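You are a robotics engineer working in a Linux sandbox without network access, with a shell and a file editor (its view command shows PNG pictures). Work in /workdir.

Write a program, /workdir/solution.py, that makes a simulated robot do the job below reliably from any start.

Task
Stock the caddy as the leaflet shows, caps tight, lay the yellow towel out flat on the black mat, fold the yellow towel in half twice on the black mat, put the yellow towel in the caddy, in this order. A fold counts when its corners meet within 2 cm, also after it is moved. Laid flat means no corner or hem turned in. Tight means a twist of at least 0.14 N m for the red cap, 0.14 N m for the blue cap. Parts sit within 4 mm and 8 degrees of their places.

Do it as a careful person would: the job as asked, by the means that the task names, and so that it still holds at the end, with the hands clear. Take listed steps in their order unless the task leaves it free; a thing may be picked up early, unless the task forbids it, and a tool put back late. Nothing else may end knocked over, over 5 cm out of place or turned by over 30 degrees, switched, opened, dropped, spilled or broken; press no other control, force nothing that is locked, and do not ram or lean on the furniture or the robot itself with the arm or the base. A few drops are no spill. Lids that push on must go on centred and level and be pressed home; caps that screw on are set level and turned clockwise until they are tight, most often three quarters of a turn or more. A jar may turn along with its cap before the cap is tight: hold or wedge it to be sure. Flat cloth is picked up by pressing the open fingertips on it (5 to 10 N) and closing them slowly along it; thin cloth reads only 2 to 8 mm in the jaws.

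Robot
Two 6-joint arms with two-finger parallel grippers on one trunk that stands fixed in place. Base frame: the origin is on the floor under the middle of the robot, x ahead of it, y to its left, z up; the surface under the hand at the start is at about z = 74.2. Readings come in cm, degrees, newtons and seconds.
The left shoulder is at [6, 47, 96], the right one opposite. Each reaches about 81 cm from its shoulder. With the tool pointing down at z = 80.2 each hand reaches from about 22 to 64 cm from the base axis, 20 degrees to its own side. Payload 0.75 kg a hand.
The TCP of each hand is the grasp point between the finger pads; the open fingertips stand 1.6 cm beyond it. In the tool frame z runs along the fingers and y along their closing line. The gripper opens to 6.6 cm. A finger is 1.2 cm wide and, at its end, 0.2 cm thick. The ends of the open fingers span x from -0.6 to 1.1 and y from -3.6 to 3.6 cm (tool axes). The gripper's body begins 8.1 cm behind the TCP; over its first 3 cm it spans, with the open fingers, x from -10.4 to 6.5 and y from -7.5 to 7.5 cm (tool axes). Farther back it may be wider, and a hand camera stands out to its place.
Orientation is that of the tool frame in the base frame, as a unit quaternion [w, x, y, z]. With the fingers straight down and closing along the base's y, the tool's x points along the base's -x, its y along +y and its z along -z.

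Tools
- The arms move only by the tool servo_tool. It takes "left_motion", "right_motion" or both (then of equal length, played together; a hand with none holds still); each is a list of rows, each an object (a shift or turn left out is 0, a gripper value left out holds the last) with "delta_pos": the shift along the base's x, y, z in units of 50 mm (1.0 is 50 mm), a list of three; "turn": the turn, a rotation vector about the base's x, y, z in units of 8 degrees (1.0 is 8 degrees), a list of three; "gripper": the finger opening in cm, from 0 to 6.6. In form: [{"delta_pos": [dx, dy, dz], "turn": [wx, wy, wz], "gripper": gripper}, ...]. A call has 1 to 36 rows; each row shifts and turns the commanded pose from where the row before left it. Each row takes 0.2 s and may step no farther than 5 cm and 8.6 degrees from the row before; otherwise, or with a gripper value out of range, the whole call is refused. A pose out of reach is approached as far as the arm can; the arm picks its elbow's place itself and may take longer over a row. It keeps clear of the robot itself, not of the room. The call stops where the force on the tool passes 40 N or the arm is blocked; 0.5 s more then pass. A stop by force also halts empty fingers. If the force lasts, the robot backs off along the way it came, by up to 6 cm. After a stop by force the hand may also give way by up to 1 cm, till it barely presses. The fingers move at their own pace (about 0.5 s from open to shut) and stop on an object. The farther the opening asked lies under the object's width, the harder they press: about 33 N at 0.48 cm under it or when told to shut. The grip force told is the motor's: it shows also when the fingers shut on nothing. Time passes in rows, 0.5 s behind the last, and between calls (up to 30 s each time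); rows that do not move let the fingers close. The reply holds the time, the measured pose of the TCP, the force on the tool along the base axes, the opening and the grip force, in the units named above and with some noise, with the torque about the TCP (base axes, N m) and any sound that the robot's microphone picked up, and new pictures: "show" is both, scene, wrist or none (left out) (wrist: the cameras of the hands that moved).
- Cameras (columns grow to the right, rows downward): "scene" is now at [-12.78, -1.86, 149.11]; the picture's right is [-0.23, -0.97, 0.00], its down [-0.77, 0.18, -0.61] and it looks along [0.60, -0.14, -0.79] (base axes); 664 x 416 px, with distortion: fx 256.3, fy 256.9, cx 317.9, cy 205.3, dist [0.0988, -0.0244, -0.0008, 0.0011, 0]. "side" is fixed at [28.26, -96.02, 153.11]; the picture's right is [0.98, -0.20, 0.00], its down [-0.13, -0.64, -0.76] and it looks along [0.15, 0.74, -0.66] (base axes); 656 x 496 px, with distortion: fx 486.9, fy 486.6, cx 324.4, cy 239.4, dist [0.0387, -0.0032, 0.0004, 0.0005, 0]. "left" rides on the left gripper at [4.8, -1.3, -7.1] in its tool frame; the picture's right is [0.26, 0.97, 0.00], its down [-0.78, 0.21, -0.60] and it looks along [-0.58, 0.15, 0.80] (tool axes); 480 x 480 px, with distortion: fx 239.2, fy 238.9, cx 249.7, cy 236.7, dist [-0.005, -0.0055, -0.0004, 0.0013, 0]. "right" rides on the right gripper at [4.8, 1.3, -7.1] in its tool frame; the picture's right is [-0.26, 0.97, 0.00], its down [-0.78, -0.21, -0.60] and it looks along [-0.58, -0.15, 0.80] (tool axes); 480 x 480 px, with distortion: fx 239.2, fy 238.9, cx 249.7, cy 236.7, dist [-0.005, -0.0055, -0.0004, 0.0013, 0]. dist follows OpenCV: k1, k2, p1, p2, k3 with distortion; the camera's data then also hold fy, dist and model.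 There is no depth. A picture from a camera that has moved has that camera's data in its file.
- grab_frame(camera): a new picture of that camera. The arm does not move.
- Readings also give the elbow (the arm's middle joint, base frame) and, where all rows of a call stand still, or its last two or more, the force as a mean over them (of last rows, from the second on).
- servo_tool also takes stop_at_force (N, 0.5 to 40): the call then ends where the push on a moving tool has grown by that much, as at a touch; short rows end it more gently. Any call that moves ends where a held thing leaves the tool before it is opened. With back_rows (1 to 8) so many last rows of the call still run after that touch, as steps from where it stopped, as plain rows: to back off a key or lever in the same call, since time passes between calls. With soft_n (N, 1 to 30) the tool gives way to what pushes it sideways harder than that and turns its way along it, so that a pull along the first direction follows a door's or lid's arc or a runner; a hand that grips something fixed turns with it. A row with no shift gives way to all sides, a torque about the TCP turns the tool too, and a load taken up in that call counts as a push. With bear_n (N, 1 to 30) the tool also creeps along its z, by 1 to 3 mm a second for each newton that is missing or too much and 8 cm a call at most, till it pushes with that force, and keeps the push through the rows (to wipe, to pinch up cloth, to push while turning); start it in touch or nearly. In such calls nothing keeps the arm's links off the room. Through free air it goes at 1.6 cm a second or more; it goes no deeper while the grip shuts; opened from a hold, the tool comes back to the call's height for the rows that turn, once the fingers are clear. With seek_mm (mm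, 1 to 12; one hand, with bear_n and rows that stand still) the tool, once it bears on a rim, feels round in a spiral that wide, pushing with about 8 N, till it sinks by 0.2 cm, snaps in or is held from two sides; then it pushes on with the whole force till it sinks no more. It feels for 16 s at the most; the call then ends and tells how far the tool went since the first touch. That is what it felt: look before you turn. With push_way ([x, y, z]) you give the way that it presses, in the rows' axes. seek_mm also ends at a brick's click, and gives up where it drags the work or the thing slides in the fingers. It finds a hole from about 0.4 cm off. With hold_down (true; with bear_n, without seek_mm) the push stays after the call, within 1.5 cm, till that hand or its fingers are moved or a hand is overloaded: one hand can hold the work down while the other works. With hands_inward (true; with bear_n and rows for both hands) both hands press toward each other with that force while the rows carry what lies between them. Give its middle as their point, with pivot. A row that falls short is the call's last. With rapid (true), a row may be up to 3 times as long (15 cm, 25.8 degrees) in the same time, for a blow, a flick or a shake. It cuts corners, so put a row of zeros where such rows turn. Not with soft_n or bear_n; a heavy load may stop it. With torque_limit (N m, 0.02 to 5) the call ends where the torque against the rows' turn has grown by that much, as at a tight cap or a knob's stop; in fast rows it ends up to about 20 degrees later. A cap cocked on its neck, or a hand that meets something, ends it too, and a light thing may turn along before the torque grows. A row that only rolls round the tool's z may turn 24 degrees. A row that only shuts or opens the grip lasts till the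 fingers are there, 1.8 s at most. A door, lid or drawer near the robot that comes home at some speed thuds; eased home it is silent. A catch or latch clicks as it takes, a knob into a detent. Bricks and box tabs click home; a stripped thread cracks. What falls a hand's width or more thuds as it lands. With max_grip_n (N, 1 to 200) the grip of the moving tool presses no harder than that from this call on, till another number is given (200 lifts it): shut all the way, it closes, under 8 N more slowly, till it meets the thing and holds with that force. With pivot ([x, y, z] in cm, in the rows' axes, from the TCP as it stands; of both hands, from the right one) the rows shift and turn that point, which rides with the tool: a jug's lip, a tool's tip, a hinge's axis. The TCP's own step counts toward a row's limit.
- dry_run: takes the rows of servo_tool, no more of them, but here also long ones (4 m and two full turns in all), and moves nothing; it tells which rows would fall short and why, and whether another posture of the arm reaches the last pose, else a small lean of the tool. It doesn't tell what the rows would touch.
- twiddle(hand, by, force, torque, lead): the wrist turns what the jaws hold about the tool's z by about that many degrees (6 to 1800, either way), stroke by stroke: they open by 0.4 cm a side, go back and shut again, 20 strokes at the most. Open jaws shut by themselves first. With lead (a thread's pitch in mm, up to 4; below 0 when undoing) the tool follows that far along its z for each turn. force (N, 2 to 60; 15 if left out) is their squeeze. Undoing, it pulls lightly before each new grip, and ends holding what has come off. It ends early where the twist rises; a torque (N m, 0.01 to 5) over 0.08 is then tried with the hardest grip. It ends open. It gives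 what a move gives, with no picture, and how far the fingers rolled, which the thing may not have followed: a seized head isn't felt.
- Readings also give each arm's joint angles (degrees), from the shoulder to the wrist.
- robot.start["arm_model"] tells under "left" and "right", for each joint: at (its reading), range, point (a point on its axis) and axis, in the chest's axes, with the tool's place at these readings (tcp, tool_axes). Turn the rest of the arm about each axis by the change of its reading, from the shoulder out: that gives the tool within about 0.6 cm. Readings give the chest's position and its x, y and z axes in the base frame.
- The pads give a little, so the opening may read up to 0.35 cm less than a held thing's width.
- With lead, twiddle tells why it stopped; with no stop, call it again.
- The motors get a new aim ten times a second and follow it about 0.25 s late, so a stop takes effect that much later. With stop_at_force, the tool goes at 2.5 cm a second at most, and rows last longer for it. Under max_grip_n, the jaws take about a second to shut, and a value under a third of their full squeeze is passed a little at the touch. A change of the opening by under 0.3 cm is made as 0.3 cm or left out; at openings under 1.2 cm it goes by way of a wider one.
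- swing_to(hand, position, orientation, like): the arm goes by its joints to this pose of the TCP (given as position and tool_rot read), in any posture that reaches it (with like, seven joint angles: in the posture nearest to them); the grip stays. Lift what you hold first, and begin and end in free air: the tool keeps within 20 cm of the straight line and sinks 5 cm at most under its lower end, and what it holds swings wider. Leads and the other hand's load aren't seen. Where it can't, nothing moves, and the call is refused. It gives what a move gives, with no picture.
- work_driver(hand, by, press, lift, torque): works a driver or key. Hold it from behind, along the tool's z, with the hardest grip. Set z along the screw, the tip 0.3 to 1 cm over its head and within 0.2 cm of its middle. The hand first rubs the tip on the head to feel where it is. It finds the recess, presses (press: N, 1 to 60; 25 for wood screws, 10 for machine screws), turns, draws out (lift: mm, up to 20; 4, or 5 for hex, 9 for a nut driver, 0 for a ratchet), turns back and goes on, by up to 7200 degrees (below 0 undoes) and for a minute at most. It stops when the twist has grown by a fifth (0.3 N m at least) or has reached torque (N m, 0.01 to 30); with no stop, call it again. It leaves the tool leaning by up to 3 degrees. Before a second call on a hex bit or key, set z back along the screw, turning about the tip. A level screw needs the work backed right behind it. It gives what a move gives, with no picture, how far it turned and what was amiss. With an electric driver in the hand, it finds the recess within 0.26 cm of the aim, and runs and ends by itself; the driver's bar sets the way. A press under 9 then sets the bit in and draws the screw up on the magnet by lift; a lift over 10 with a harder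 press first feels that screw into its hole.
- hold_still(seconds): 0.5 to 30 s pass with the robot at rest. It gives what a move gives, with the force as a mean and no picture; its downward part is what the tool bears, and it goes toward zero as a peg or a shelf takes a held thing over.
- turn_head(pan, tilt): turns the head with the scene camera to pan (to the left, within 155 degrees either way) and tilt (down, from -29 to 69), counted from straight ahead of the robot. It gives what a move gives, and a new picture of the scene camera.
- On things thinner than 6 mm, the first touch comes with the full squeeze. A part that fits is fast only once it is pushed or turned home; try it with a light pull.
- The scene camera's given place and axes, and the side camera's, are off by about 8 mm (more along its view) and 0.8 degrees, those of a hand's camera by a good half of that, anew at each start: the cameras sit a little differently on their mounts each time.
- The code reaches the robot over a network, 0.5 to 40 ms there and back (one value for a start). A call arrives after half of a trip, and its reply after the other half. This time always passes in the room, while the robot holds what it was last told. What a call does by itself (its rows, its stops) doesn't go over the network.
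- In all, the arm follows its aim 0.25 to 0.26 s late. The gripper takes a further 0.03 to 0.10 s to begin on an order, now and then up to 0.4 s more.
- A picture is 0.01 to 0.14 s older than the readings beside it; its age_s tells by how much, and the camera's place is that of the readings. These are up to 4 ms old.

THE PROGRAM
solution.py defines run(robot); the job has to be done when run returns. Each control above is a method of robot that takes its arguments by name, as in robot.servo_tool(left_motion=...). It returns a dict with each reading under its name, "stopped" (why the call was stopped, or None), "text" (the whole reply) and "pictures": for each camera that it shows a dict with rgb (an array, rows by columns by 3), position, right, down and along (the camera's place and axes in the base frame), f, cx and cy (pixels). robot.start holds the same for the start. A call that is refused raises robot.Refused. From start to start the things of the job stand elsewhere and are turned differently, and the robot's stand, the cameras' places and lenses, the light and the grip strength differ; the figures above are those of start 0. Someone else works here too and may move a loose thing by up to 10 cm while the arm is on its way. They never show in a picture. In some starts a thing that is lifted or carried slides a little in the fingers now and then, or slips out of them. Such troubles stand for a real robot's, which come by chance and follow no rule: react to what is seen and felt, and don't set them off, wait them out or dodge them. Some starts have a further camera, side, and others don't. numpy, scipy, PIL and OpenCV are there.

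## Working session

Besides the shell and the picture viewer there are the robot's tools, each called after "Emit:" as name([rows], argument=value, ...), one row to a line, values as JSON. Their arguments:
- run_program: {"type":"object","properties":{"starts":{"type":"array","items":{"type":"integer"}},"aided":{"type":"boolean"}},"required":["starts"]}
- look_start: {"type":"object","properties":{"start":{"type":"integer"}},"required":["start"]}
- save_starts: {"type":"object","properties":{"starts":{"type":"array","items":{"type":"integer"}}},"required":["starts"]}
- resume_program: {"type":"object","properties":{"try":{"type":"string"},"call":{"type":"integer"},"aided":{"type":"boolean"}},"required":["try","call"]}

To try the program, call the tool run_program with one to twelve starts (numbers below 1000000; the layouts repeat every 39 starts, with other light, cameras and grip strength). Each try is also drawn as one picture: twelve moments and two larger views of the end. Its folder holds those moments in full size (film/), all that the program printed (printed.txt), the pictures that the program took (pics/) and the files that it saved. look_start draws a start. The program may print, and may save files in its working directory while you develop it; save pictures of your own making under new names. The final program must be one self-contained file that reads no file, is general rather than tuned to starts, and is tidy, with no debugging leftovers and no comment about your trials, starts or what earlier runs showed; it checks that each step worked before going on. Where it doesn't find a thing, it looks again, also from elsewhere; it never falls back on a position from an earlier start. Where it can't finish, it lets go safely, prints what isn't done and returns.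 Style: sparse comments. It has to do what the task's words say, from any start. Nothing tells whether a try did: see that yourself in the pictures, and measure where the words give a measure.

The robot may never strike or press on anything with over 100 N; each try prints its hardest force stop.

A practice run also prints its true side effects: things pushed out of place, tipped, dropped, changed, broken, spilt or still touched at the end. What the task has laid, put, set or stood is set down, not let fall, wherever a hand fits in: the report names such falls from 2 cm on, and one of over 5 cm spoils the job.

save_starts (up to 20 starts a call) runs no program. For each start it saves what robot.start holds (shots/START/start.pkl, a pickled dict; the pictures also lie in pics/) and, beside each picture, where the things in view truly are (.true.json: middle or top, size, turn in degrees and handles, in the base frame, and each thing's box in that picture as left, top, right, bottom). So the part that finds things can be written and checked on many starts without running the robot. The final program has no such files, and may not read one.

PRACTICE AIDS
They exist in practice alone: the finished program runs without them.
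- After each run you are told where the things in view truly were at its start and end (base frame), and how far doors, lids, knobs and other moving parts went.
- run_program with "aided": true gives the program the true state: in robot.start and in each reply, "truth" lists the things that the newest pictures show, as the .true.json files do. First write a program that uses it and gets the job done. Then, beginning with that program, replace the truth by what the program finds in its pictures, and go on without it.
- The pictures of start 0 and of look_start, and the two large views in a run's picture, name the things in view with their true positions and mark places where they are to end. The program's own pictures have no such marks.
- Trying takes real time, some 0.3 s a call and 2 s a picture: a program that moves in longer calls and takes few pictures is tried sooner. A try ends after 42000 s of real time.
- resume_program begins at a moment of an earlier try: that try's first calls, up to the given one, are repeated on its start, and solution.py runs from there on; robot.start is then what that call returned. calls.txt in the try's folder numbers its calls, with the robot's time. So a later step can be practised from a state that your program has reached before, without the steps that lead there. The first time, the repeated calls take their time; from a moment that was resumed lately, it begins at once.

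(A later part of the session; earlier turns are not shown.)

```bash
cd /workdir; cat src/50_cloth.py
```

```text
# ---------------------------------------------------------------- the towel

TOWEL = 32.0
CLOTH = MAT_TOP + 0.2
NIPPED, RELEASE = 0.06, 2.2
TABLETOP = Chart((16, -72), (76, 58), 0.25)


class Shape:
    """The towel's outline, seen from above."""

    def __init__(self, chart, contour):
        self.cell = chart.cell
        self.rim = np.column_stack([chart.low + contour[:, 0, ::-1] * chart.cell, np.full(len(contour), CLOTH)])
        self.inside = chart.xy[cv2.drawContours(np.zeros(chart.xy.shape[:2], np.uint8), [contour], 0, 1, -1) > 0]
        self.area = len(self.inside) * chart.cell ** 2

    def around(self, point, radius=3.5):
        """The bearing into the cloth from a point of its rim, and the angle that it fills there."""
        near = self.inside[np.linalg.norm(self.inside - point[:2], axis=1) < radius]
        return bearing(near.mean(0) - point[:2]), 360 * len(near) * self.cell ** 2 / (math.pi * radius ** 2)

    def nearest(self, point):
        return self.rim[np.linalg.norm(self.rim - point, axis=1).argmin()]

    def entry(self, point, way):
        """Where the line through `point` along the bearing `way` enters the cloth."""
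        offsets = self.rim - point
        aside = abs(offsets @ heading(way + 90))
        depths = offsets[aside < aside.min() + 0.6] @ heading(way)
        return point + np.median(depths[depths < depths.min() + 1.5]) * heading(way)

    def squared(self, point, way):
        """Where the two edges cross that meet near `point`; a corner itself may be curled."""
        for side in (1, -1, 1):
            along, across = way + 45 * side, way - 45 * side
            point = point + (self.entry(point + 3 * heading(across), along) - point) @ heading(along) * heading(along)
        return point

    def tip(self, way, near=None, within=4.0):
        """The point of the rim that lies farthest back against the bearing `way`."""
        depth = self.rim @ heading(way)
        if near is not None:
            depth = depth + 3 * np.maximum(np.linalg.norm(self.rim - near, axis=1) - within, 0)
        return self.rim[depth.argmin()]

    def corners(self):
        """Near right, far right, far left and near left, and the bearing of the sides that run ahead."""
        ahead = wrap(cv2.minAreaRect(self.rim[:, :2].astype(np.float32))[2], 90)
        return [self.tip(ahead + 45 + 90 * k) for k in range(4)], ahead

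    def stray(self, corners):
        """How far the rim strays from the quadrilateral."""
        polygon = np.array(corners, np.float32)[:, :2].copy()
        return max(abs(cv2.pointPolygonTest(polygon, (float(x), float(y)), True)) for x, y, _ in self.rim)


def spot_towel(view, chart=TABLETOP):
    hue = chart.lay(view, view.share["yellow"], CLOTH) > 0.5
    if hue.sum() * chart.cell ** 2 < 3:
        return None
    paint = chart.lay(view, view.field["yellow"], CLOTH)
    mask = (hue & (paint > 0.3 * np.median(paint[hue]))).astype(np.uint8)
    return Shape(chart, max(cv2.findContours(mask, cv2.RETR_EXTERNAL, cv2.CHAIN_APPROX_NONE)[0], key=cv2.contourArea))


class Hold:
    """A pinch at a point of the rim: at a "tip", a "square" corner or an "edge". `way` leads from there into the cloth.

    The inner finger stands `depth` in along the bearing `into`; the outer one pushes the rim up against it."""

    def __init__(self, point, way, kind="tip", into=None, depth=3.0, aside=0.0, yaw=None, dip=2.0, lean=6):
        self.point, self.way, self.kind, self.dip, self.lean = point, way, kind, dip, lean
        self.into = way if into is None else into
        self.yaw = self.into + 90 if yaw is None else yaw
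        self.grip, self.opening = depth * heading(self.into) + aside, depth + 0.9

    def deepen(self):
        self.grip, self.opening, self.dip = self.grip + 0.7 * heading(self.into), self.opening + 0.9, self.dip + 1.5

    def standing(self, arm):
        middle = at_height(self.point + self.grip - self.opening / 2 * heading(self.into), MAT_TOP)
        return arm.standing(middle, self.yaw, self.lean, self.into, self.dip)

    def pose(self, arm):
        pose = self.standing(arm)[0]
        if pose is None:
            raise Failure(f"the {arm.name} hand can't reach the towel")
        return pose

    def find(self, view, within=3.5):
        shape = spot_towel(view, Chart(self.point - 9, self.point + 9, 0.1))
        if shape is None:
            raise Failure("the towel is not where it was")
        point = shape.entry(self.point, self.way) if self.kind == "edge" else shape.tip(self.way, self.point, within)
        if self.kind == "square":
            point = min(shape.squared(point, self.way), point, key=lambda one: span(one, point) > 2)
        if span(point, self.point) > within + 2:
            raise Failure("the towel is not where it was")
        note("find", point, point - self.point, wrap(shape.around(point)[0] - self.way), shape.around(point)[1])  #dbg
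        self.point = point


def fingertips(arm):
    return arm.pose.at(TIP)


class Folder:
    def __init__(self, rig, mat, bay):
        self.rig, self.mat, self.bay = rig, mat, bay
        self.near = mat.p[0] - MAT_SIZE[0] / 2
        self.held, self.slants = {}, {}

    def holding(self, arm, point, turn):
        return arm.facing(point, 0, turn, TIP, *self.slants.get(arm, ()))

    def survey(self):
        shape = self.rig.search(spot_towel, "towel")
        report("survey", shape)  #dbg
        return shape

    def glance(self):
        shape = spot_towel(self.rig.overview())
        if shape is None:
            raise Failure("the towel is not in sight")
        report("glance", shape)  #dbg
        return shape

    def sweep(self, ways, width, force, steps):
        """Bears down and takes the jaws to `width`, while the finger on the side that `ways` points to stands still."""
        rig, left = self.rig, steps
        while left > 0:
            rows = {}
            for arm, way in ways.items():
                side = arm.pose.R[:, 1] * vec(1, 1, 0)
                side = side * np.sign(side @ heading(way))
                widths = np.linspace(arm.width, max(width, 1.3), left + 1).tolist() + [0.0] * (width == 0)
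                shift, out = side * (arm.width - width) / 2, heading(arm.outward(arm.read.p))
                slack = at_height(arm.read.p - arm.aim.p + 0.15 * unit(shift) + 0.4 * out * np.clip(2 * unit(shift) @ out, -1, 1), 0)
                rows[arm] = [{"delta_pos": (slack / 5).tolist()}, {"delta_pos": [0, 0, 0]}] + [
                    {"delta_pos": (side * (before - after) / 10).tolist(), "gripper": after}
                    for before, after in zip(widths, widths[1:])] + [{"gripper": width}]
                arm.aim = arm.aim.shifted(slack + shift)
            was = {arm: fingertips(arm) + arm.width / 2 * heading(way) for arm, way in ways.items()}  #dbg
            reply = rig.play(rows, bear_n=force, push_way=DOWN, max_grip_n=200)
            note("sweep", *(arm.width for arm in ways), "anchor slid", *(fingertips(arm) + arm.width / 2 * heading(way) - was[arm] for arm, way in ways.items()), (reply["stopped"] or "")[:60])  #dbg
            left = left - 1 if reply["stopped"] and any(abs(arm.width - width) > 0.9 for arm in ways) else 0

    def touch(self, goals, force):
        self.rig.steer({arm: goal.raised(3) for arm, goal in goals.items()}, step=2.0)
        self.rig.descend(goals, 1.4, 0.5)
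        self.rig.press(goals, force, 4)
        note("pressed", *(arm.pose.to(goal)[:3] for arm, goal in goals.items()), *(fingertips(arm) for arm in goals))  #dbg

    def pinch(self, holds):
        rig, missing = self.rig, dict(holds)
        for _ in range(3):
            rig.travel({arm: hold.pose(arm).raised(7) for arm, hold in missing.items()}, 88, grip=WIDE_OPEN)
            for arm, hold in missing.items():
                hold.find(rig.look(arm))
            rig.play({arm: [{"gripper": hold.opening}] for arm, hold in missing.items()})
            self.touch({arm: hold.pose(arm) for arm, hold in missing.items()}, 6)
            grips = {arm: at_height(fingertips(arm) - hold.point, 0) + hold.opening / 2 * heading(hold.into)
                     for arm, hold in missing.items()}
            self.sweep({arm: hold.into for arm, hold in missing.items()}, 0, 6, 3)
            for arm in missing: snap(rig, arm, "shut")  #dbg
            lifted = {arm: [arm.pose.raised(3)] for arm in missing}
            for _ in range(2):
                with suppress(Failure):
                    rig.move(lifted, step=0.8)
                    break
            for arm, hold in list(missing.items()):
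                note("grip", grips[arm], arm.width, LOG[-1]["reply"][arm.name + "_finger_force"])  #dbg
                if NIPPED < arm.width < 1.4:
                    missing.pop(arm).grip = grips[arm]
                    self.held[arm] = fingertips(arm), wrap(bearing(arm.pose.R[:, 1]) - 90 - arm.outward(hold.point))
                else:
                    hold.deepen()
            if not missing:
                return
        raise Failure("the towel doesn't come into the fingers")

    def iron(self, strokes):
        """For each (corner, bearing, distance): one finger holds the cloth that far behind the corner, the other wipes it out."""
        goals = {arm: arm.standing(at_height(corner - distance * heading(way), MAT_TOP), way - 90 * arm.side, into=way, dip=OPT["irondip"])[0]
                 for arm, (corner, way, distance) in strokes.items()}
        self.rig.travel({arm: goal.raised(5) for arm, goal in goals.items()}, 82, grip=0)
        self.touch(goals, 2)
        for arm in goals: snap(self.rig, arm, "anchored")  #dbg
        self.sweep({arm: way + 180 for arm, (_, way, _) in strokes.items()}, WIDE_OPEN, 2, 7)
        for arm in goals: snap(self.rig, arm, "swept")  #dbg
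        self.rig.move({arm: [arm.pose.raised(7)] for arm in goals}, step=2.0)
        for arm in goals: snap(self.rig, arm, "ironed")  #dbg

    def lead(self, ways, step=3.0):
        """Leads the fingertips that hold the towel along straight legs, given as (point, yaw)."""
        paths = {arm: [] for arm in ways}
        for stops in zip(*ways.values()):
            excess = sum(heading(arm.outward(point)) * max(norm(point - arm.shoulder) - FULL_REACH, 0)
                         for arm, (point, _) in zip(ways, stops))
            stops = [(point - excess, yaw) for point, yaw in stops]
            turns = {arm: self.held[arm][1] if yaw is None else np.clip(wrap(yaw - arm.outward(point)), -150, 150)
                     for arm, (point, yaw) in zip(ways, stops)}
            count = max(1, *(math.ceil(max(norm(point - self.held[arm][0]) / step, abs(turns[arm] - self.held[arm][1]) / 40))
                             for arm, (point, _) in zip(ways, stops)))
            for arm, (point, _) in zip(ways, stops):
                (start, was), turn = self.held[arm], turns[arm]
                paths[arm] += [self.holding(arm, start + (point - start) * k, was + (turn - was) * k)
                               for k in np.arange(1, count + 1) / count]
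                self.held[arm] = point, turn
        self.rig.move(paths, step=4.9)
        note("led", *(fingertips(arm) for arm in ways), *(arm.width for arm in self.held))  #dbg
        if not all(NIPPED < arm.width < 1.4 for arm in self.held):
            raise Failure("the towel is not in the fingers")

    def release(self, *arms, at=None, rise=0.4, lift=7.0):
        rig = self.rig
        goals = {arm: self.holding(arm, at_height((at or {}).get(arm, self.held[arm][0]), MAT_TOP + rise), self.held[arm][1])
                 for arm in arms}
        rig.descend(goals, 0.8, 0.0)
        if at:
            rig.settle(goals, 0.3, 2)
        for arm in arms: snap(rig, arm, "down")  #dbg
        rig.jaws(arms, RELEASE)
        note("open", *(fingertips(arm) - goal.at(TIP) for arm, goal in goals.items()))  #dbg
        for arm in arms:
            del self.held[arm]
        self.guide({arm: goal.at(TIP) + lift * UP for arm, goal in goals.items()})
        for arm in arms: snap(rig, arm, "freed")  #dbg

    def guide(self, points):
        """Takes empty fingertips to these points and keeps the way that they face."""
        self.rig.steer({arm: self.holding(arm, point, wrap(bearing(arm.pose.R[:, 1]) - 90 - arm.outward(point)))
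                        for arm, point in points.items()}, step=2.0)

    def drop(self):
        """After a failure: whatever is still held is lowered onto the table and let go."""
        for arm in self.held:
            self.held[arm] = fingertips(arm), self.held[arm][1]
        for arm in [arm for arm in self.held if arm.width < NIPPED]:
            del self.held[arm]
        if self.held:
            spots = {arm: vec(np.clip(point[0], self.near + 12, self.near + 24), arm.side * np.clip(arm.side * point[1], 4, 24), CLOTH + 3)
                     for arm, (point, _) in self.held.items()}
            self.rig.travel({arm: arm.facing(spot, 4, self.held[arm][1], TIP) for arm, spot in spots.items()}, 84)
            self.held = {arm: (spot, self.held[arm][1]) for arm, spot in spots.items()}
            self.release(*self.held)
        self.rig.jaws(self.rig.arms, 3.0)

    def trail(self, arm):
        """Hangs the towel from one hand and draws it out across the table, so that a corner trails."""
        point, x = self.held[arm][0], self.near + 14
        start = vec(x, -14 * arm.side, CLOTH + 47)
        self.lead({arm: [(0.75 * at_height(point, CLOTH + 26) + 0.25 * at_height(start, CLOTH + 26), None),
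                         (start, -70 * arm.side), (start, None)]}, 4.5)
        snap(self.rig, None, "hang")  #dbg
        self.lead({arm: [(vec(x, 8 * arm.side, CLOTH + 32), None), (vec(x, 31 * arm.side, CLOTH + 11), -70 * arm.side)]})
        shape = self.glance()
        tail = shape.tip(90 * arm.side)
        return shape, Hold(tail, shape.around(tail)[0])

    def beside(self, arm, shape, tail):
        """A hold on one of the edges that meet at the tail."""
        count, options = len(shape.rim), []
        for step in (1, -1):
            rim = shape.rim[(np.linalg.norm(shape.rim - tail.point, axis=1).argmin() + step * np.arange(count)) % count]
            rim = rim[:(np.linalg.norm(rim - tail.point, axis=1) > 9.5).argmax() + 1]
            bend = abs(np.cross(unit(rim[-1] - rim[0]), rim - rim[0])[:, 2]).max()
            hold = Hold(rim[-1], shape.around(rim[-1])[0], "edge")
            options.append((hold.standing(arm)[1] + 25 * bend, step, hold))
            note("beside", rim[-1], bend, options[-1][0])  #dbg
        return min(options)[2]

    def lay(self, start, way, apart, depth, end=2.0):
        """Both hands hang the towel over `start` and lay it down, going along the bearing `way`."""
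        ahead, across = heading(way), heading(wrap(way, 180) + 90)
        legs = [(0, depth + 6), (0, depth + 6), (0, depth + 2), (0.3, depth - 4), (0.85, 3 + end), (1, end)]
        ways = {}
        for arm in self.rig.arms:
            base, yaw = at_height(start, CLOTH) + across * arm.side * apart / 2, bearing(-across * arm.side) + OPT["yaw"] * arm.side
            first = 0.7 * at_height(self.held[arm][0], CLOTH + 18) + 0.3 * (base + 18 * UP)
            ways[arm] = [(first, None)] + [(base + ahead * share * (depth + 4) + height * UP, yaw) for share, height in legs]
        self.lead({arm: way[:3] for arm, way in ways.items()}, 4.0)
        snap(self.rig, None, "hang")  #dbg
        self.lead({arm: way[3:] for arm, way in ways.items()})
        return {arm: way[-1][0] for arm, way in ways.items()}

    def apart(self):
        return norm(self.held[self.rig.left][0] - self.held[self.rig.right][0])

    def lay_away(self, apart):
        self.lay(vec(self.near + 3, -3, 0), 0, apart, TOWEL - 3)
        self.release(*self.rig.arms)

    def spread(self, shape):
        """Gets two neighbouring corners into the hands, and lays the towel open by them."""
        rig, options = self.rig, []
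        for point in shape.rim[::4]:
            way, angle = shape.around(point)
            if angle < 150:
                arm = min(rig.arms, key=lambda one: span(point, one.shoulder))
                cost = angle + 6 * max(span(point, arm.shoulder) - 58, 0) + 60 * sum(span(point, p) < 3 for p in self.tried)
                options.append((cost - 4 * span(point, shape.inside.mean(0)), len(options), arm, Hold(point, way)))
        arm, hold = min(options)[2:]
        self.tried.append(hold.point)
        self.pinch({arm: hold})
        for swaps_left in (2, 1, 0):
            other = rig.arms[arm is rig.left]
            shape, tail = self.trail(arm)
            note("kite", norm(fingertips(arm) - tail.point), tail.point, tail.way, shape.around(tail.point)[1])  #dbg
            if norm(fingertips(arm) - tail.point) > 1.15 * TOWEL or not swaps_left:
                break
            self.lead({arm: [(vec(self.near + 14, 26 * arm.side, CLOTH + 2), None)]})
            self.release(arm)
            rig.park(arm)
            self.pinch({other: tail})
            arm = other
        self.pinch({other: self.beside(other, shape, tail)})
        way = -15 * other.side
        self.lay(vec(self.near + 3, 9 * other.side, 0), way, self.apart(), 0.82 * TOWEL, 3.0)
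        self.release(other)
        rig.park(other)
        shape = self.glance()
        corner = shape.tip(way)
        hold = Hold(corner, shape.around(corner)[0])
        note("second", corner, hold.way, shape.around(corner)[1], norm(corner - fingertips(arm)))  #dbg
        self.pinch({other: hold})
        self.lay_away(np.clip(self.apart(), 24, TOWEL - 3))

    def near_holds(self, corners, ahead):
        if OPT["hem"]:  #dbg
            return {arm: Hold(corner, ahead - 45 * arm.side, inset=1.7 * heading(ahead) + 1.3 * heading(ahead - 90 * arm.side), yaw=ahead - 90 * arm.side, opening=3.0) for arm, corner in zip(self.rig.arms, (corners[3], corners[0]))}  #dbg
        return {arm: Hold(corner, ahead - 45 * arm.side, inset=1.9 * heading(ahead - 45 * arm.side), opening=3.2)
                for arm, corner in zip(self.rig.arms, (corners[3], corners[0]))}

    def flatten(self):
        """Gives the corners and the bearing of the towel, once it lies flat on the mat."""
        self.tried = []
        for _ in range(OPT["rounds"]):
            try:
                shape = self.survey()
                corners, ahead = shape.corners()
                sides = [span(corners[k - 1], corners[k]) for k in range(4)]
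                diagonals = [span(corners[k], corners[k + 2]) / math.sqrt(2) for k in (0, 1)]
                angles = [shape.around(corner)[1] for corner in corners]
                on_mat = all((abs(self.mat.local(corner)[:2]) < vec(*MAT_SIZE) / 2).all() for corner in corners)
                note("state", shape.area, ahead, vec(*sides), vec(*diagonals), vec(*angles), shape.stray(corners), on_mat)  #dbg
                flat = min(sides + diagonals) > max(TOWEL - 4, max(sides + diagonals) - 2.5) and shape.stray(corners) < 1.3 and max(angles) < 120
                if flat and on_mat and abs(ahead) < 12 and corners[3][1] < 6:
                    return corners, ahead
                holds = self.near_holds(corners, ahead)
                if sides[0] < TOWEL - 8 or shape.area < 0.65 * TOWEL ** 2 or any(hold.standing(arm)[1] > 60 for arm, hold in holds.items()):
                    self.spread(shape)
                    continue
                self.pinch(holds)
                if sides[0] < TOWEL - 4 or max(angles[0], angles[3]) > 122:
                    self.lay_away(self.apart())
                else:
                    y = np.clip(-13, self.mat.p[1] - 3.5, self.mat.p[1] + 4)
                    ends = self.lay(vec(self.near + TOWEL + 4.7, y, 0), 180, self.apart() - 0.3, TOWEL - 3)
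                    self.release(*self.rig.arms, at=ends)
            except Failure as failure:
                note("FAIL", failure)  #dbg
                self.drop()
        raise Failure("the towel doesn't come to lie flat")

    def drape(self, holds, way, line):
        """Hangs the towel, draws its lower half onto the mat with the hem at `line`, and brings the held edge
        back onto that hem, along the bearing `way`. So the held corners need not turn over."""
        ahead, across, (one, other) = heading(way), heading(way + 90), (hold.point for hold in holds.values())
        angle = wrap(way + 90 - bearing(one - other), 180)
        turn, ways, marks = rot(0, 0, angle), {}, {}
        for arm, hold in holds.items():
            corner, grip = line + turn @ (hold.point - (one + other) / 2), turn @ hold.grip
            base, length = corner + grip @ across * across, TOWEL + 0.5 * grip @ ahead + 0.4
            legs = [(-7, length + 4)] * 4 + [(-6, length - 0.5), (4, length - 3), (13, length - 5.5),
                                             (21, length - 19), (16, length - 19), (6.5, 6)]
            stops = [at_height(self.held[arm][0], CLOTH + 14) - 4 * ahead] + [base - back * ahead + height * UP for back, height in legs]
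            ways[arm] = [(stop, hold.yaw + angle) for stop in stops]
            marks[arm] = Hold(corner, hold.way + angle)
        self.lead({arm: stops[:5] for arm, stops in ways.items()}, 3.0)
        snap(self.rig, None, "hang")  #dbg
        self.lead({arm: stops[5:8] for arm, stops in ways.items()}, 2.0)
        snap(self.rig, None, "drawn")  #dbg
        self.lead({arm: stops[8:] for arm, stops in ways.items()}, 2.0)
        snap(self.rig, None, "over")  #dbg
        ends = {}
        for arm, mark in marks.items():
            mark.find(self.rig.look(arm))
            into, grip = turn @ heading(holds[arm].into), turn @ holds[arm].grip
            ends[arm] = mark.point + grip - 0.8 * into
            note("end", mark.point, grip, ends[arm])  #dbg
        self.lead({arm: [(at_height(end, CLOTH + 2.2), ways[arm][-1][1])] for arm, end in ends.items()}, 1.5)
        self.release(*holds, at=ends, rise=0.9, lift=5.0)

    def fold_once(self, corners, ahead):
        holds = {arm: Hold(corner, ahead - 45 * arm.side, "square", ahead, 2.4, 1.2 * heading(ahead - 90 * arm.side), ahead - 90 * arm.side)
                 for arm, corner in zip(self.rig.arms, (corners[3], corners[0]))}
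        self.pinch(holds)
        self.drape(holds, 180, vec(self.near + 6.5, np.clip(-17, self.mat.p[1] - 4, self.mat.p[1] + 4), CLOTH))

    def fold_again(self, corners, ahead):
        """Takes the left end over onto the right one. The hands work close together, so they lean apart."""
        left, right = self.rig.arms
        way = ahead - 90
        along, across = heading(way), heading(ahead)
        holds = {right: Hold(corners[2], ahead - 135, "tip", way, 2.4, -1.0 * across, ahead, 4),
                 left: Hold(corners[3], ahead - 45, "square", way, 2.6, 1.5 * across, ahead, 6, 33)}
        self.slants = {left: (vec(33, 0, 0), None), right: (vec(-13, 0, 0), 90)}
        self.pinch({right: holds[right]})
        self.lead({right: [(at_height(self.held[right][0], CLOTH + 2), ahead)]})
        self.rig.steer({right: self.holding(right, *self.held[right])})
        self.pinch({left: holds[left]})
        draw = (min(self.mat.p[1] + MAT_SIZE[1] / 2 - 1.5, 0) - np.mean(corners, 0)[1]) / along[1] * along
        marks = {right: Hold(corners[1] + draw, ahead + 135), left: Hold(corners[0] + draw, ahead + 45)}
        spine = np.mean(corners, 0) + draw
        starts = {arm: at_height(hold.point + hold.grip, CLOTH) for arm, hold in holds.items()}
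        legs = [(-11, 8), (-6, 11.5), (0, 12), (TOWEL / 2 - 6.5, 5)]
        ways = {arm: [(start + ((spine - start) @ along + by) * along + height * UP, ahead) for by, height in legs]
                for arm, start in starts.items()}
        self.lead({arm: stops[:1] for arm, stops in ways.items()}, 2.0)
        snap(self.rig, None, "drawn")  #dbg
        self.lead({arm: stops[1:] for arm, stops in ways.items()}, 2.0)
        snap(self.rig, None, "over")  #dbg
        ends = {}
        for arm, mark in marks.items():
            mark.find(self.rig.look(arm))
            ends[arm] = at_height(mark.point + holds[arm].grip @ across * across - (holds[arm].grip @ along + 0.2) * along, MAT_TOP + 1.3)
            note("end", mark.point, holds[arm].grip, ends[arm])  #dbg
        self.lead({arm: [(end - 2.5 * along + UP, ahead)] for arm, end in ends.items()}, 1.5)
        for back in (1.5, 0.5, 0):
            self.guide({arm: end - back * along for arm, end in ends.items()})
        note("at", *(fingertips(arm) - end for arm, end in ends.items()))  #dbg
        for arm in ends: snap(self.rig, arm, "down")  #dbg
        self.rig.jaws(ends, 1.4)
        self.held = {}
        for arm in ends: snap(self.rig, arm, "open")  #dbg
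        for by in (1.5, 3.0, 4.5):
            self.guide({arm: end + by * along for arm, end in ends.items()})
            note("at", *(fingertips(arm) - end for arm, end in ends.items()))  #dbg
            for arm in ends: snap(self.rig, arm, "wiped")  #dbg
        self.guide({arm: end + 4.5 * along + 5 * UP for arm, end in ends.items()})
        for arm in ends: snap(self.rig, arm, "freed")  #dbg
        self.guide({arm: fingertips(arm) + vec(0, 13 * arm.side, 4) for arm in holds})
        self.slants = {}

    def stow(self, corners, ahead):
        """Takes the towel by its last fold, swings it round on the mat and draws it over the caddy's rim."""
        arm = self.rig.right
        self.pinch({arm: Hold((corners[2] + corners[3]) / 2, ahead - 90, "edge", depth=3.4, yaw=ahead + 180, dip=6)})
        across, floor = vec(0, 1, 0), at_height(self.bay, CADDY_FLOOR)
        pivot = at_height(self.held[arm][0] - 7 * heading(ahead + 90), CLOTH + 3)
        arc = [(pivot + 13 * heading(angle), angle + 90) for angle in np.linspace(ahead + 90, -90, 10)]
        self.lead({arm: arc[:5]}, 1.5)
        snap(self.rig, None, "swing")  #dbg
        self.lead({arm: arc[5:]}, 1.5)
        snap(self.rig, None, "swung")  #dbg
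        self.lead({arm: [(floor + 13 * across + 7.5 * UP, 0), (floor + 7 * across + 7.5 * UP, 0)]}, 2.0)
        snap(self.rig, None, "rim")  #dbg
        self.lead({arm: [(floor - 3 * across + 6 * UP, 0), (floor - 6.5 * across + 2.5 * UP, 0)]}, 1.5)
        snap(self.rig, None, "laid")  #dbg
        self.release(arm, rise=1.0)
        self.survey()
```

```bash
cd /workdir; cat src/30_rig.py; cat src/90_main.py; cat dev/foot.py; cat dev/mk.py; cat dev/mke.py; cat dev/e10.py
```

```text
# ---------------------------------------------------------------- the robot

def camera_pose(picture):
    axes = np.column_stack([picture["right"], picture["down"], picture["along"]])
    return Pose(vec(*picture["position"]), Rotation.from_matrix(axes).as_matrix())


class Arm:
    """`read` and `aim` are poses as the motors count them; all others are true poses."""

    def __init__(self, name, side):
        self.name, self.side, self.shoulder = name, side, vec(6, 47 * side, 96)
        self.offsets, self.drift = np.zeros(6), np.zeros(6)
        self.mount = self.cast = self.read = self.aim = self.width = None
        self.parked = Pose(vec(22, 54 * side, 106), tool(15 * side))

    def joints(self, pose):
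        wrist = pose.p - HAND * pose.R[:, 2] - self.shoulder
        d = min(norm(wrist), UPPER_ARM + FOREARM - 1e-6)
        inner = math.degrees(math.acos((UPPER_ARM ** 2 + d * d - FOREARM ** 2) / (2 * UPPER_ARM * d)))
        bend = math.degrees(math.acos((d * d - UPPER_ARM ** 2 - FOREARM ** 2) / (2 * UPPER_ARM * FOREARM)))
        upper = math.degrees(math.atan2(math.hypot(*wrist[:2]), wrist[2])) - inner
        hand = (rot(0, 0, bearing(wrist)) @ rot(0, upper + bend, 0)).T @ pose.R
        roll, pitch = bearing(hand[:, 2]), math.degrees(math.acos(np.clip(hand[2, 2], -1, 1)))
        if abs(roll) > 90:
            roll, pitch = wrap(roll + 180), -pitch
        twist = bearing(((rot(0, 0, roll) @ rot(0, pitch, 0)).T @ hand)[:, 0])
        return vec(bearing(wrist), upper - UPPER_ARM_BEND, bend + UPPER_ARM_BEND, roll, pitch, twist)

    def forward(self, q):
        upper, fore = (rot(0, 0, q[0]) @ rot(0, angle, 0) for angle in (q[1] + UPPER_ARM_BEND, q[1] + q[2]))
        R = fore @ rot(0, 0, q[3]) @ rot(0, q[4], 0) @ rot(0, 0, q[5])
        return Pose(self.shoulder + UPPER_ARM * upper[:, 2] + FOREARM * fore[:, 2] + HAND * R[:, 2], R)

    @property
    def pose(self):
        return self.forward(self.joints(self.read) + self.offsets)

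    def reaches(self, pose):
        q, body = self.joints(pose), pose.at(BODY)
        clear = not (body[:, [0, 2]] < PLATFORM).all(1).any()
        return clear and -95 < q[1] < 66 and 32 < q[2] < 165 and 12 < q[4] < 120 and abs(q[5]) < 165

    def outward(self, point):
        return bearing(point - self.shoulder)

    def facing(self, point, lean=0.0, turn=0.0, local=0 * TIP, slant=0 * UP, toward=None):
        """The pose with `local` at `point` and the least lean, from `lean` on, that is in reach."""
        way = self.outward(point)
        for angle in np.arange(lean, 100, 2.0):
            tilt = slant + angle * heading(way if toward is None else toward)
            pose = placing(local, point, rot(*np.cross(tilt, UP)) @ tool(way + turn))
            if self.reaches(pose):
                return pose
        raise Failure(f"the {self.name} hand can't reach that far")

    def standing(self, point, yaw, best=6, into=0.0, dip=0.0):
        """The pose with both fingertips at `point` that faces as nearly `yaw` as the reach allows, and its cost.

        It is tilted by `dip`, so that the finger toward the bearing `into` stands higher than the other."""
        options = [(abs(wrap(turn, 180)) + 0.8 * abs(lean - best) + 20 * (abs(turn) > 90), turn, lean)
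                   for turn in range(-180, 180, 10) for lean in range(-30, 37, 3)
                   if abs(wrap(yaw + turn - self.outward(point))) < 150]
        for cost, turn, lean in sorted(options):
            pose = placing(TIP, point, rot(*dip * heading(into - 90)) @ tool(yaw + turn, lean))
            if self.reaches(pose) and self.reaches(pose.raised(7)):
                return pose, cost
        return None, math.inf


class Rig:
    def __init__(self, robot):
        self.robot = robot
        self.arms = self.left, self.right = Arm("left", 1), Arm("right", -1)
        self.scene_error, self.scene_cast = np.zeros(6), None
        self.note(robot.start)
        for arm in self.arms:
            arm.aim = arm.read

    def note(self, reply):
        for arm in self.arms:
            w, x, y, z = reply[arm.name + "_tool_rot"]
            arm.read = Pose(vec(*reply[arm.name + "_position"]), Rotation.from_quat([x, y, z, w]).as_matrix())
            arm.width = reply[arm.name + "_grip_width"]
        return reply

    def play(self, rows, **options):
        count = len(next(iter(rows.values())))
        for first in range(0, count, 36):
            motions = {arm.name + "_motion": rows[arm][first:first + 36] for arm in rows}
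            reply = self.note(self.robot.servo_tool(**motions, **options))
            LOG[-1]["aim"] = {arm.name: tuple(arm.aim) for arm in self.arms}  #dbg
            if reply["stopped"]:
                break
        for arm in rows:
            if reply["stopped"]:
                arm.aim = arm.read
            elif "bear_n" in options:
                arm.aim = Pose(at_height(arm.aim.p, arm.read.p[2]), arm.aim.R)
        return reply

    def command(self, paths, step=4.5, grip=None, **options):
        """Takes the arms, in step with each other, through poses as the motors count them."""
        rows = {arm: [] for arm in paths}
        for goals in zip(*paths.values()):
            legs = [(goal.p - arm.aim.p, rotvec(goal.R @ arm.aim.R.T)) for arm, goal in zip(paths, goals)]
            sweep = 24.0 if options.get("rapid") else 8.4
            count = max(max(1, math.ceil(norm(shift) / step), math.ceil(norm(turn) / sweep)) for shift, turn in legs)
            for arm, goal, (shift, turn) in zip(paths, goals, legs):
                row = {"delta_pos": (shift / count / 5).tolist(), "turn": (turn / count / 8).tolist()}
                if grip is not None:
                    row["gripper"] = grip
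                rows[arm] += [row] * count
                way = arm.joints(goal) - arm.joints(arm.aim)
                arm.aim, arm.drift = goal, np.clip(arm.drift + way / (JOINT_SLACK + 0.01), -1, 1)
        reply = self.play(rows, **options)
        if reply["stopped"] and not {"bear_n", "torque_limit", "stop_at_force"} & set(options):
            raise Failure(reply["stopped"])
        return reply

    def move(self, paths, **options):
        return self.command({arm: [arm.forward(arm.joints(pose) - arm.offsets) for pose in path]
                             for arm, path in paths.items()}, **options)

    def steer(self, goals, **options):
        """Moves each joint by what is left of its way, and by its slack where it turns round."""
        aims = {}
        for arm, goal in goals.items():
            way = arm.joints(goal) - arm.offsets - arm.joints(arm.read)
            slack = JOINT_SLACK * (np.sign(way) - arm.drift) * 0.6 * (abs(way) > 0.15)
            aims[arm] = [arm.forward(arm.joints(arm.aim) + way + slack)]
        return self.command(aims, **options)

    def descend(self, goals, *rises):
        for rise in rises:
            if rise == rises[-1] or any(arm.pose.p[2] > goal.p[2] + rise + 0.2 for arm, goal in goals.items()):
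                self.steer({arm: goal.raised(rise) for arm, goal in goals.items()}, step=2.0)

    def settle(self, goals, tolerance, tries=3):
        for _ in range(tries):
            if max(norm(goal.p - arm.pose.p) for arm, goal in goals.items()) > tolerance:
                self.steer(goals)

    def travel(self, goals, height, **options):
        """Up, across at no less than `height`, and down."""
        paths = {}
        for arm, goal in goals.items():
            start, end = (pose.raised(max(height - pose.p[2], 0)) for pose in (arm.pose, goal))
            start, end = (pose if arm.reaches(pose) else arm.facing(pose.p) for pose in (start, end))
            middle = Pose((start.p + end.p) / 2, arm.forward((arm.joints(start) + arm.joints(end)) / 2).R)
            paths[arm] = [start, middle, end, goal, goal]
        self.move(paths, **options)
        for arm in goals:
            arm.aim = arm.aim.nudged(0.5 * arm.aim.to(arm.read))

    def jaws(self, arms, *widths, **options):
        return self.play({arm: [{"gripper": float(width)} for width in widths] for arm in arms}, **options)

    def press(self, arms, force, rows, **options):
        return self.play({arm: [{"delta_pos": [0, 0, 0]}] * rows for arm in arms}, bear_n=force, push_way=DOWN, **options)

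    def park(self, *arms, **options):
        goals = {arm: arm.parked for arm in arms if norm(arm.pose.p - arm.parked.p) > 4}
        if goals:
            self.travel(goals, 96, **options)

    def picture(self, camera):
        return self.robot.grab_frame(camera=camera)["pictures"][camera]

    def look(self, arm, hide_fingers=True):
        view = View(self.picture(arm.name), arm.pose.carry(arm.mount), arm.cast)
        if hide_fingers:
            view.hide_fingers(arm.pose, arm.width)
        return view

    def overview(self):
        picture = self.picture("scene")
        return View(picture, camera_pose(picture).nudged(self.scene_error), self.scene_cast)

    def search(self, find, name):
        """Looks over the worktop from the head, then from the hands, till find(view) gives something."""
        self.park(*self.arms)
        found = find(self.overview())
        for arm, y in ((self.left, 30), (self.left, 8), (self.right, -18), (self.right, -48)):
            if found is None:
                self.travel({arm: arm.facing(vec(40, y, 106))}, 96)
                found = find(self.look(arm))
                self.park(arm)
        if found is None:
            raise Failure(f"the {name} is not in sight")
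        return found

    def calibrate(self):
        """Finds the mat, and from its edges how far the joints and the cameras are off."""
        self.move({arm: [arm.pose.raised(8), arm.parked] for arm in self.arms}, grip=WIDE_OPEN)
        for pan, tilt in ((-25, 40), (15, 40), (-6, 48))[::-1]:
            picture = self.note(self.robot.turn_head(pan=pan, tilt=tilt))["pictures"]["scene"]
            self.scene_cast = colour_cast(picture["rgb"])
            scene = View(picture, camera_pose(picture), self.scene_cast)
            mat = spot_mat(scene)
            if mat:
                break
        else:
            raise Failure("the black mat is not in sight")
        shots = [shot for arm in self.arms for shot in self.shots_of_mat(arm, mat)]

        def model(x):
            placed = upright(mat.p + vec(x[0], x[1], 0), x[2])
            edges = mat_edges(scene, placed, scene.pose.nudged(x[3:9]))
            for arm, q, view in shots:
                offsets = x[9:15] if arm is self.left else x[15:21]
                edges += mat_edges(view, placed, arm.forward(q + offsets).carry(arm.mount))
            return edges

        spread = [2, 2, 1.5] + [0.9] * 6 + [0.7, 1, 1, 1.5, 1.5, 4] * 2
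        x, quality = fit_edges(model, spread, (40, 30, 20, 12, 7, 4, 3))
        note("cal", x, quality, mat.p + vec(x[0], x[1], 0) - truth("black mat", "top"))  #dbg
        self.scene_error, self.left.offsets, self.right.offsets = x[3:9], x[9:15], x[15:21]
        return upright(mat.p + vec(x[0], x[1], 0), x[2])

    def shots_of_mat(self, arm, mat):
        taken = []
        for swing, turn, z in ((-8, 20, 101), (10, -20, 95), (0, 0, 90)):
            way = heading(arm.outward(mat.p) + swing * arm.side)
            point = at_height(arm.shoulder + way * min(span(mat.p, arm.shoulder) - 8, 50), z)
            self.travel({arm: arm.facing(point, -8, turn * arm.side)}, 96)
            taken.append((arm.read, self.picture(arm.name)))
        self.park(arm)
        read, picture = taken[0]
        rgb = np.mean([shot["rgb"] for _, shot in taken], 0).astype(np.uint8)
        arm.cast = colour_cast(np.vstack([shot["rgb"] for _, shot in taken]))
        arm.mount = fit_mount(View({**picture, "rgb": rgb}, read.relative(camera_pose(picture)), arm.cast), arm.width)
        note("mount", arm.name, arm.mount.p)  #dbg
        shots = []
        for read, picture in taken:
            view = View(picture, read.carry(arm.mount), arm.cast)
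            view.hide_fingers(read, arm.width)
            shots.append((arm, arm.joints(read), view))
        return shots


def run(robot):
    rig = Rig(robot)
    mat = rig.calibrate()
    choose(rig)  #dbg
    stocker = Stocker(rig, mat)
    stocker.stock()
    folder = Folder(rig, mat, sum(stocker.wells.values()) / 2 - vec(RINGS_TO_BAY, 0, 0))
    folder.stow(*folder.fold_twice(*folder.flatten()))


# ---- development harness
import pickle, traceback, time as _time
LOG, TRUTH, NOTES = [], {}, []
np.set_printoptions(suppress=True, precision=2, linewidth=200)
def _fmt(a):
    if isinstance(a, (float, np.floating)): return '%.2f' % a
    if isinstance(a, np.ndarray) and a.ndim == 1: return '[' + ' '.join('%.2f' % x for x in a) + ']'
    return str(a).replace('\n', ' ')
def note(*a):
    NOTES.append('%d %s' % (len(LOG) - 1, ' '.join(map(_fmt, a))))
    if ECHO: print(NOTES[-1])
ECHO = False
def truth(name, key):
    return np.array(TRUTH[name][key], float) if name in TRUTH and key in TRUTH[name] else np.full(3, np.nan)
def _tn(part): return part.colour + (' cap' if part.kind == 'cap' else ' sample bottle')
def foot_of(part): return truth(_tn(part), 'centre') - part.height / 2 * UP
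def well_of(part): return at_height(truth('black mat', 'top') + vec(7.97, -36.5 + (5.79 if part.colour == 'red' else -5.79), 0), CADDY_TOP)
def yaws(part): return 'yaw cap %s bottle %s tilt %s' % (truth(part.colour + ' cap', 'yaw'), truth(part.colour + ' sample bottle', 'yaw'), truth(part.colour + ' cap', 'tilt'))
OPT = {"irondip": 6, "drag": 11, "c": 0.5, "iron": 0, "hem": 0, "yaw": 20, "rounds": 5, "in2": 1.5, "side": 1}
def choose(rig):
    rng = np.random.default_rng(int(abs(rig.left.offsets[5]) * 1e6))
    OPT.update(iron=int(rng.integers(2)), hem=int(rng.integers(2)), side=int(rng.choice([1, -1])))
    OPT["yaw"] = 0 if OPT["hem"] else 30
    note("OPT", OPT)
def towel():
    t = TRUTH.get('yellow towel', {})
    return 'open %s top %s own %s' % (t.get('lies_open'), t.get('top_z'), str(t.get('own_corners')).replace(' ', ''))
def report(tag, shape): note('@' + tag, shape.area, towel())
def snap(rig, arm, tag):
    rig.picture(arm.name if arm else 'scene')
    if not arm:
        try: rig.picture('side')
        except Exception: pass
    note('@' + tag, arm.name if arm else '', towel())
class _Tap:
    def __init__(self, robot):
        self._r, self.Refused, self.start = robot, robot.Refused, robot.start
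        self._keep('start', {}, robot.start)
    def _keep(self, name, args, reply):
        r = dict(reply); r['pictures'] = {c: {k: v for k, v in p.items() if k != 'rgb'} for c, p in reply.get('pictures', {}).items()}
        LOG.append({'call': name, 'args': args, 'reply': r, 'real': _time.time()})
        for t in reply.get('truth') or []: TRUTH[t['name']] = t
    def __getattr__(self, name):
        def call(**args):
            reply = getattr(self._r, name)(**args); self._keep(name, args, reply); return reply
        return call
_run = run
def run(robot):
    try:
        _run(_Tap(robot))
    except Exception:
        note('EXC', traceback.format_exc()); print(traceback.format_exc()[-330:])
    finally:
        if not ECHO:
            pickle.dump(LOG, open('log.pkl', 'wb')); open('notes.txt', 'w').write('\n'.join(NOTES) + '\n')
import sys
sys.argv=[sys.argv[0]]+sys.argv[1:]
_a=sys.argv[1:]
__name__='x'
exec(open('/workdir/dev/mock.py').read())
exec(open(_a[0]).read())
mx,my=(float(_a[1]),float(_a[2])) if len(_a)>2 else (44.5,-8)
m,rig,f=setup(mx,my,0)
m.x=np.column_stack([mx-19+m.uv[:,0],np.clip(-13,my-4,my+5)-16+m.uv[:,1],np.full(len(m.uv),74.35)]); m.v=0*m.x
ECHO=False
try: go(rig,f.mat,f)
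except Exception: traceback.print_exc()
print('\n'.join(n[:170] for n in NOTES if n.split()[1] not in('@shut','@down','@freed','@anchored','@swept','@ironed','pressed','sweep','open','grip','led'))); print('clock',m.clock,'gap',m.gap)
mont(m.film,'/workdir/v/mock.png',6,260)
def go(rig, mat, f):
    def find(self,view,within=3):
        px=view.project(self.point)[0]; ring=view.project(self.point+circle(2.5,0,12)); ok=[(0<=u<480 and 0<=v<480 and view.clear[int(v),int(u)]>0) for u,v in ring]
        note('line',self.point,px,sum(ok))
    Hold.find=find
    y=np.clip(-17, mat.p[1]-4, mat.p[1]+4); n=f.near
    sq=lambda x0,x1,y0,y1:[vec(x0,y0,CLOTH),vec(x1,y0,CLOTH),vec(x1,y1,CLOTH),vec(x0,y1,CLOTH)]
    m=rig.robot._r
    def put(c):
        m.x=np.column_stack([c[0][0]+m.uv[:,0]/32*(c[1][0]-c[0][0]),c[0][1]+m.uv[:,1]/32*(c[2][1]-c[0][1]),np.full(len(m.uv),74.35)]); m.v=0*m.x; return c
    f.fold_once(put(sq(n+3,n+35,y-16,y+16)),0); rig.park(*rig.arms)
    f.fold_again(put(sq(n+6,n+22,y-16,y+16)),0); rig.park(*rig.arms)
    yc=min(mat.p[1]+20,0)
    f.stow(put(sq(n+6,n+22,yc-16,yc)),0)
def go(rig, mat, f):
    right = rig.right
    f.fold_once(*f.survey().corners())
    corners, ahead = f.survey().corners()
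    note("half", vec(*(span(corners[k - 1], corners[k]) for k in range(4))), ahead, *corners)
    f.fold_again(corners, ahead)
    corners, ahead = f.survey().corners()
    note("quarter", vec(*(span(corners[k - 1], corners[k]) for k in range(4))), ahead, *corners)
    rig.travel({right: right.facing(vec(30, -10, 86))}, 90); snap(rig, right, 'end')
    f.stow(corners, ahead)
```

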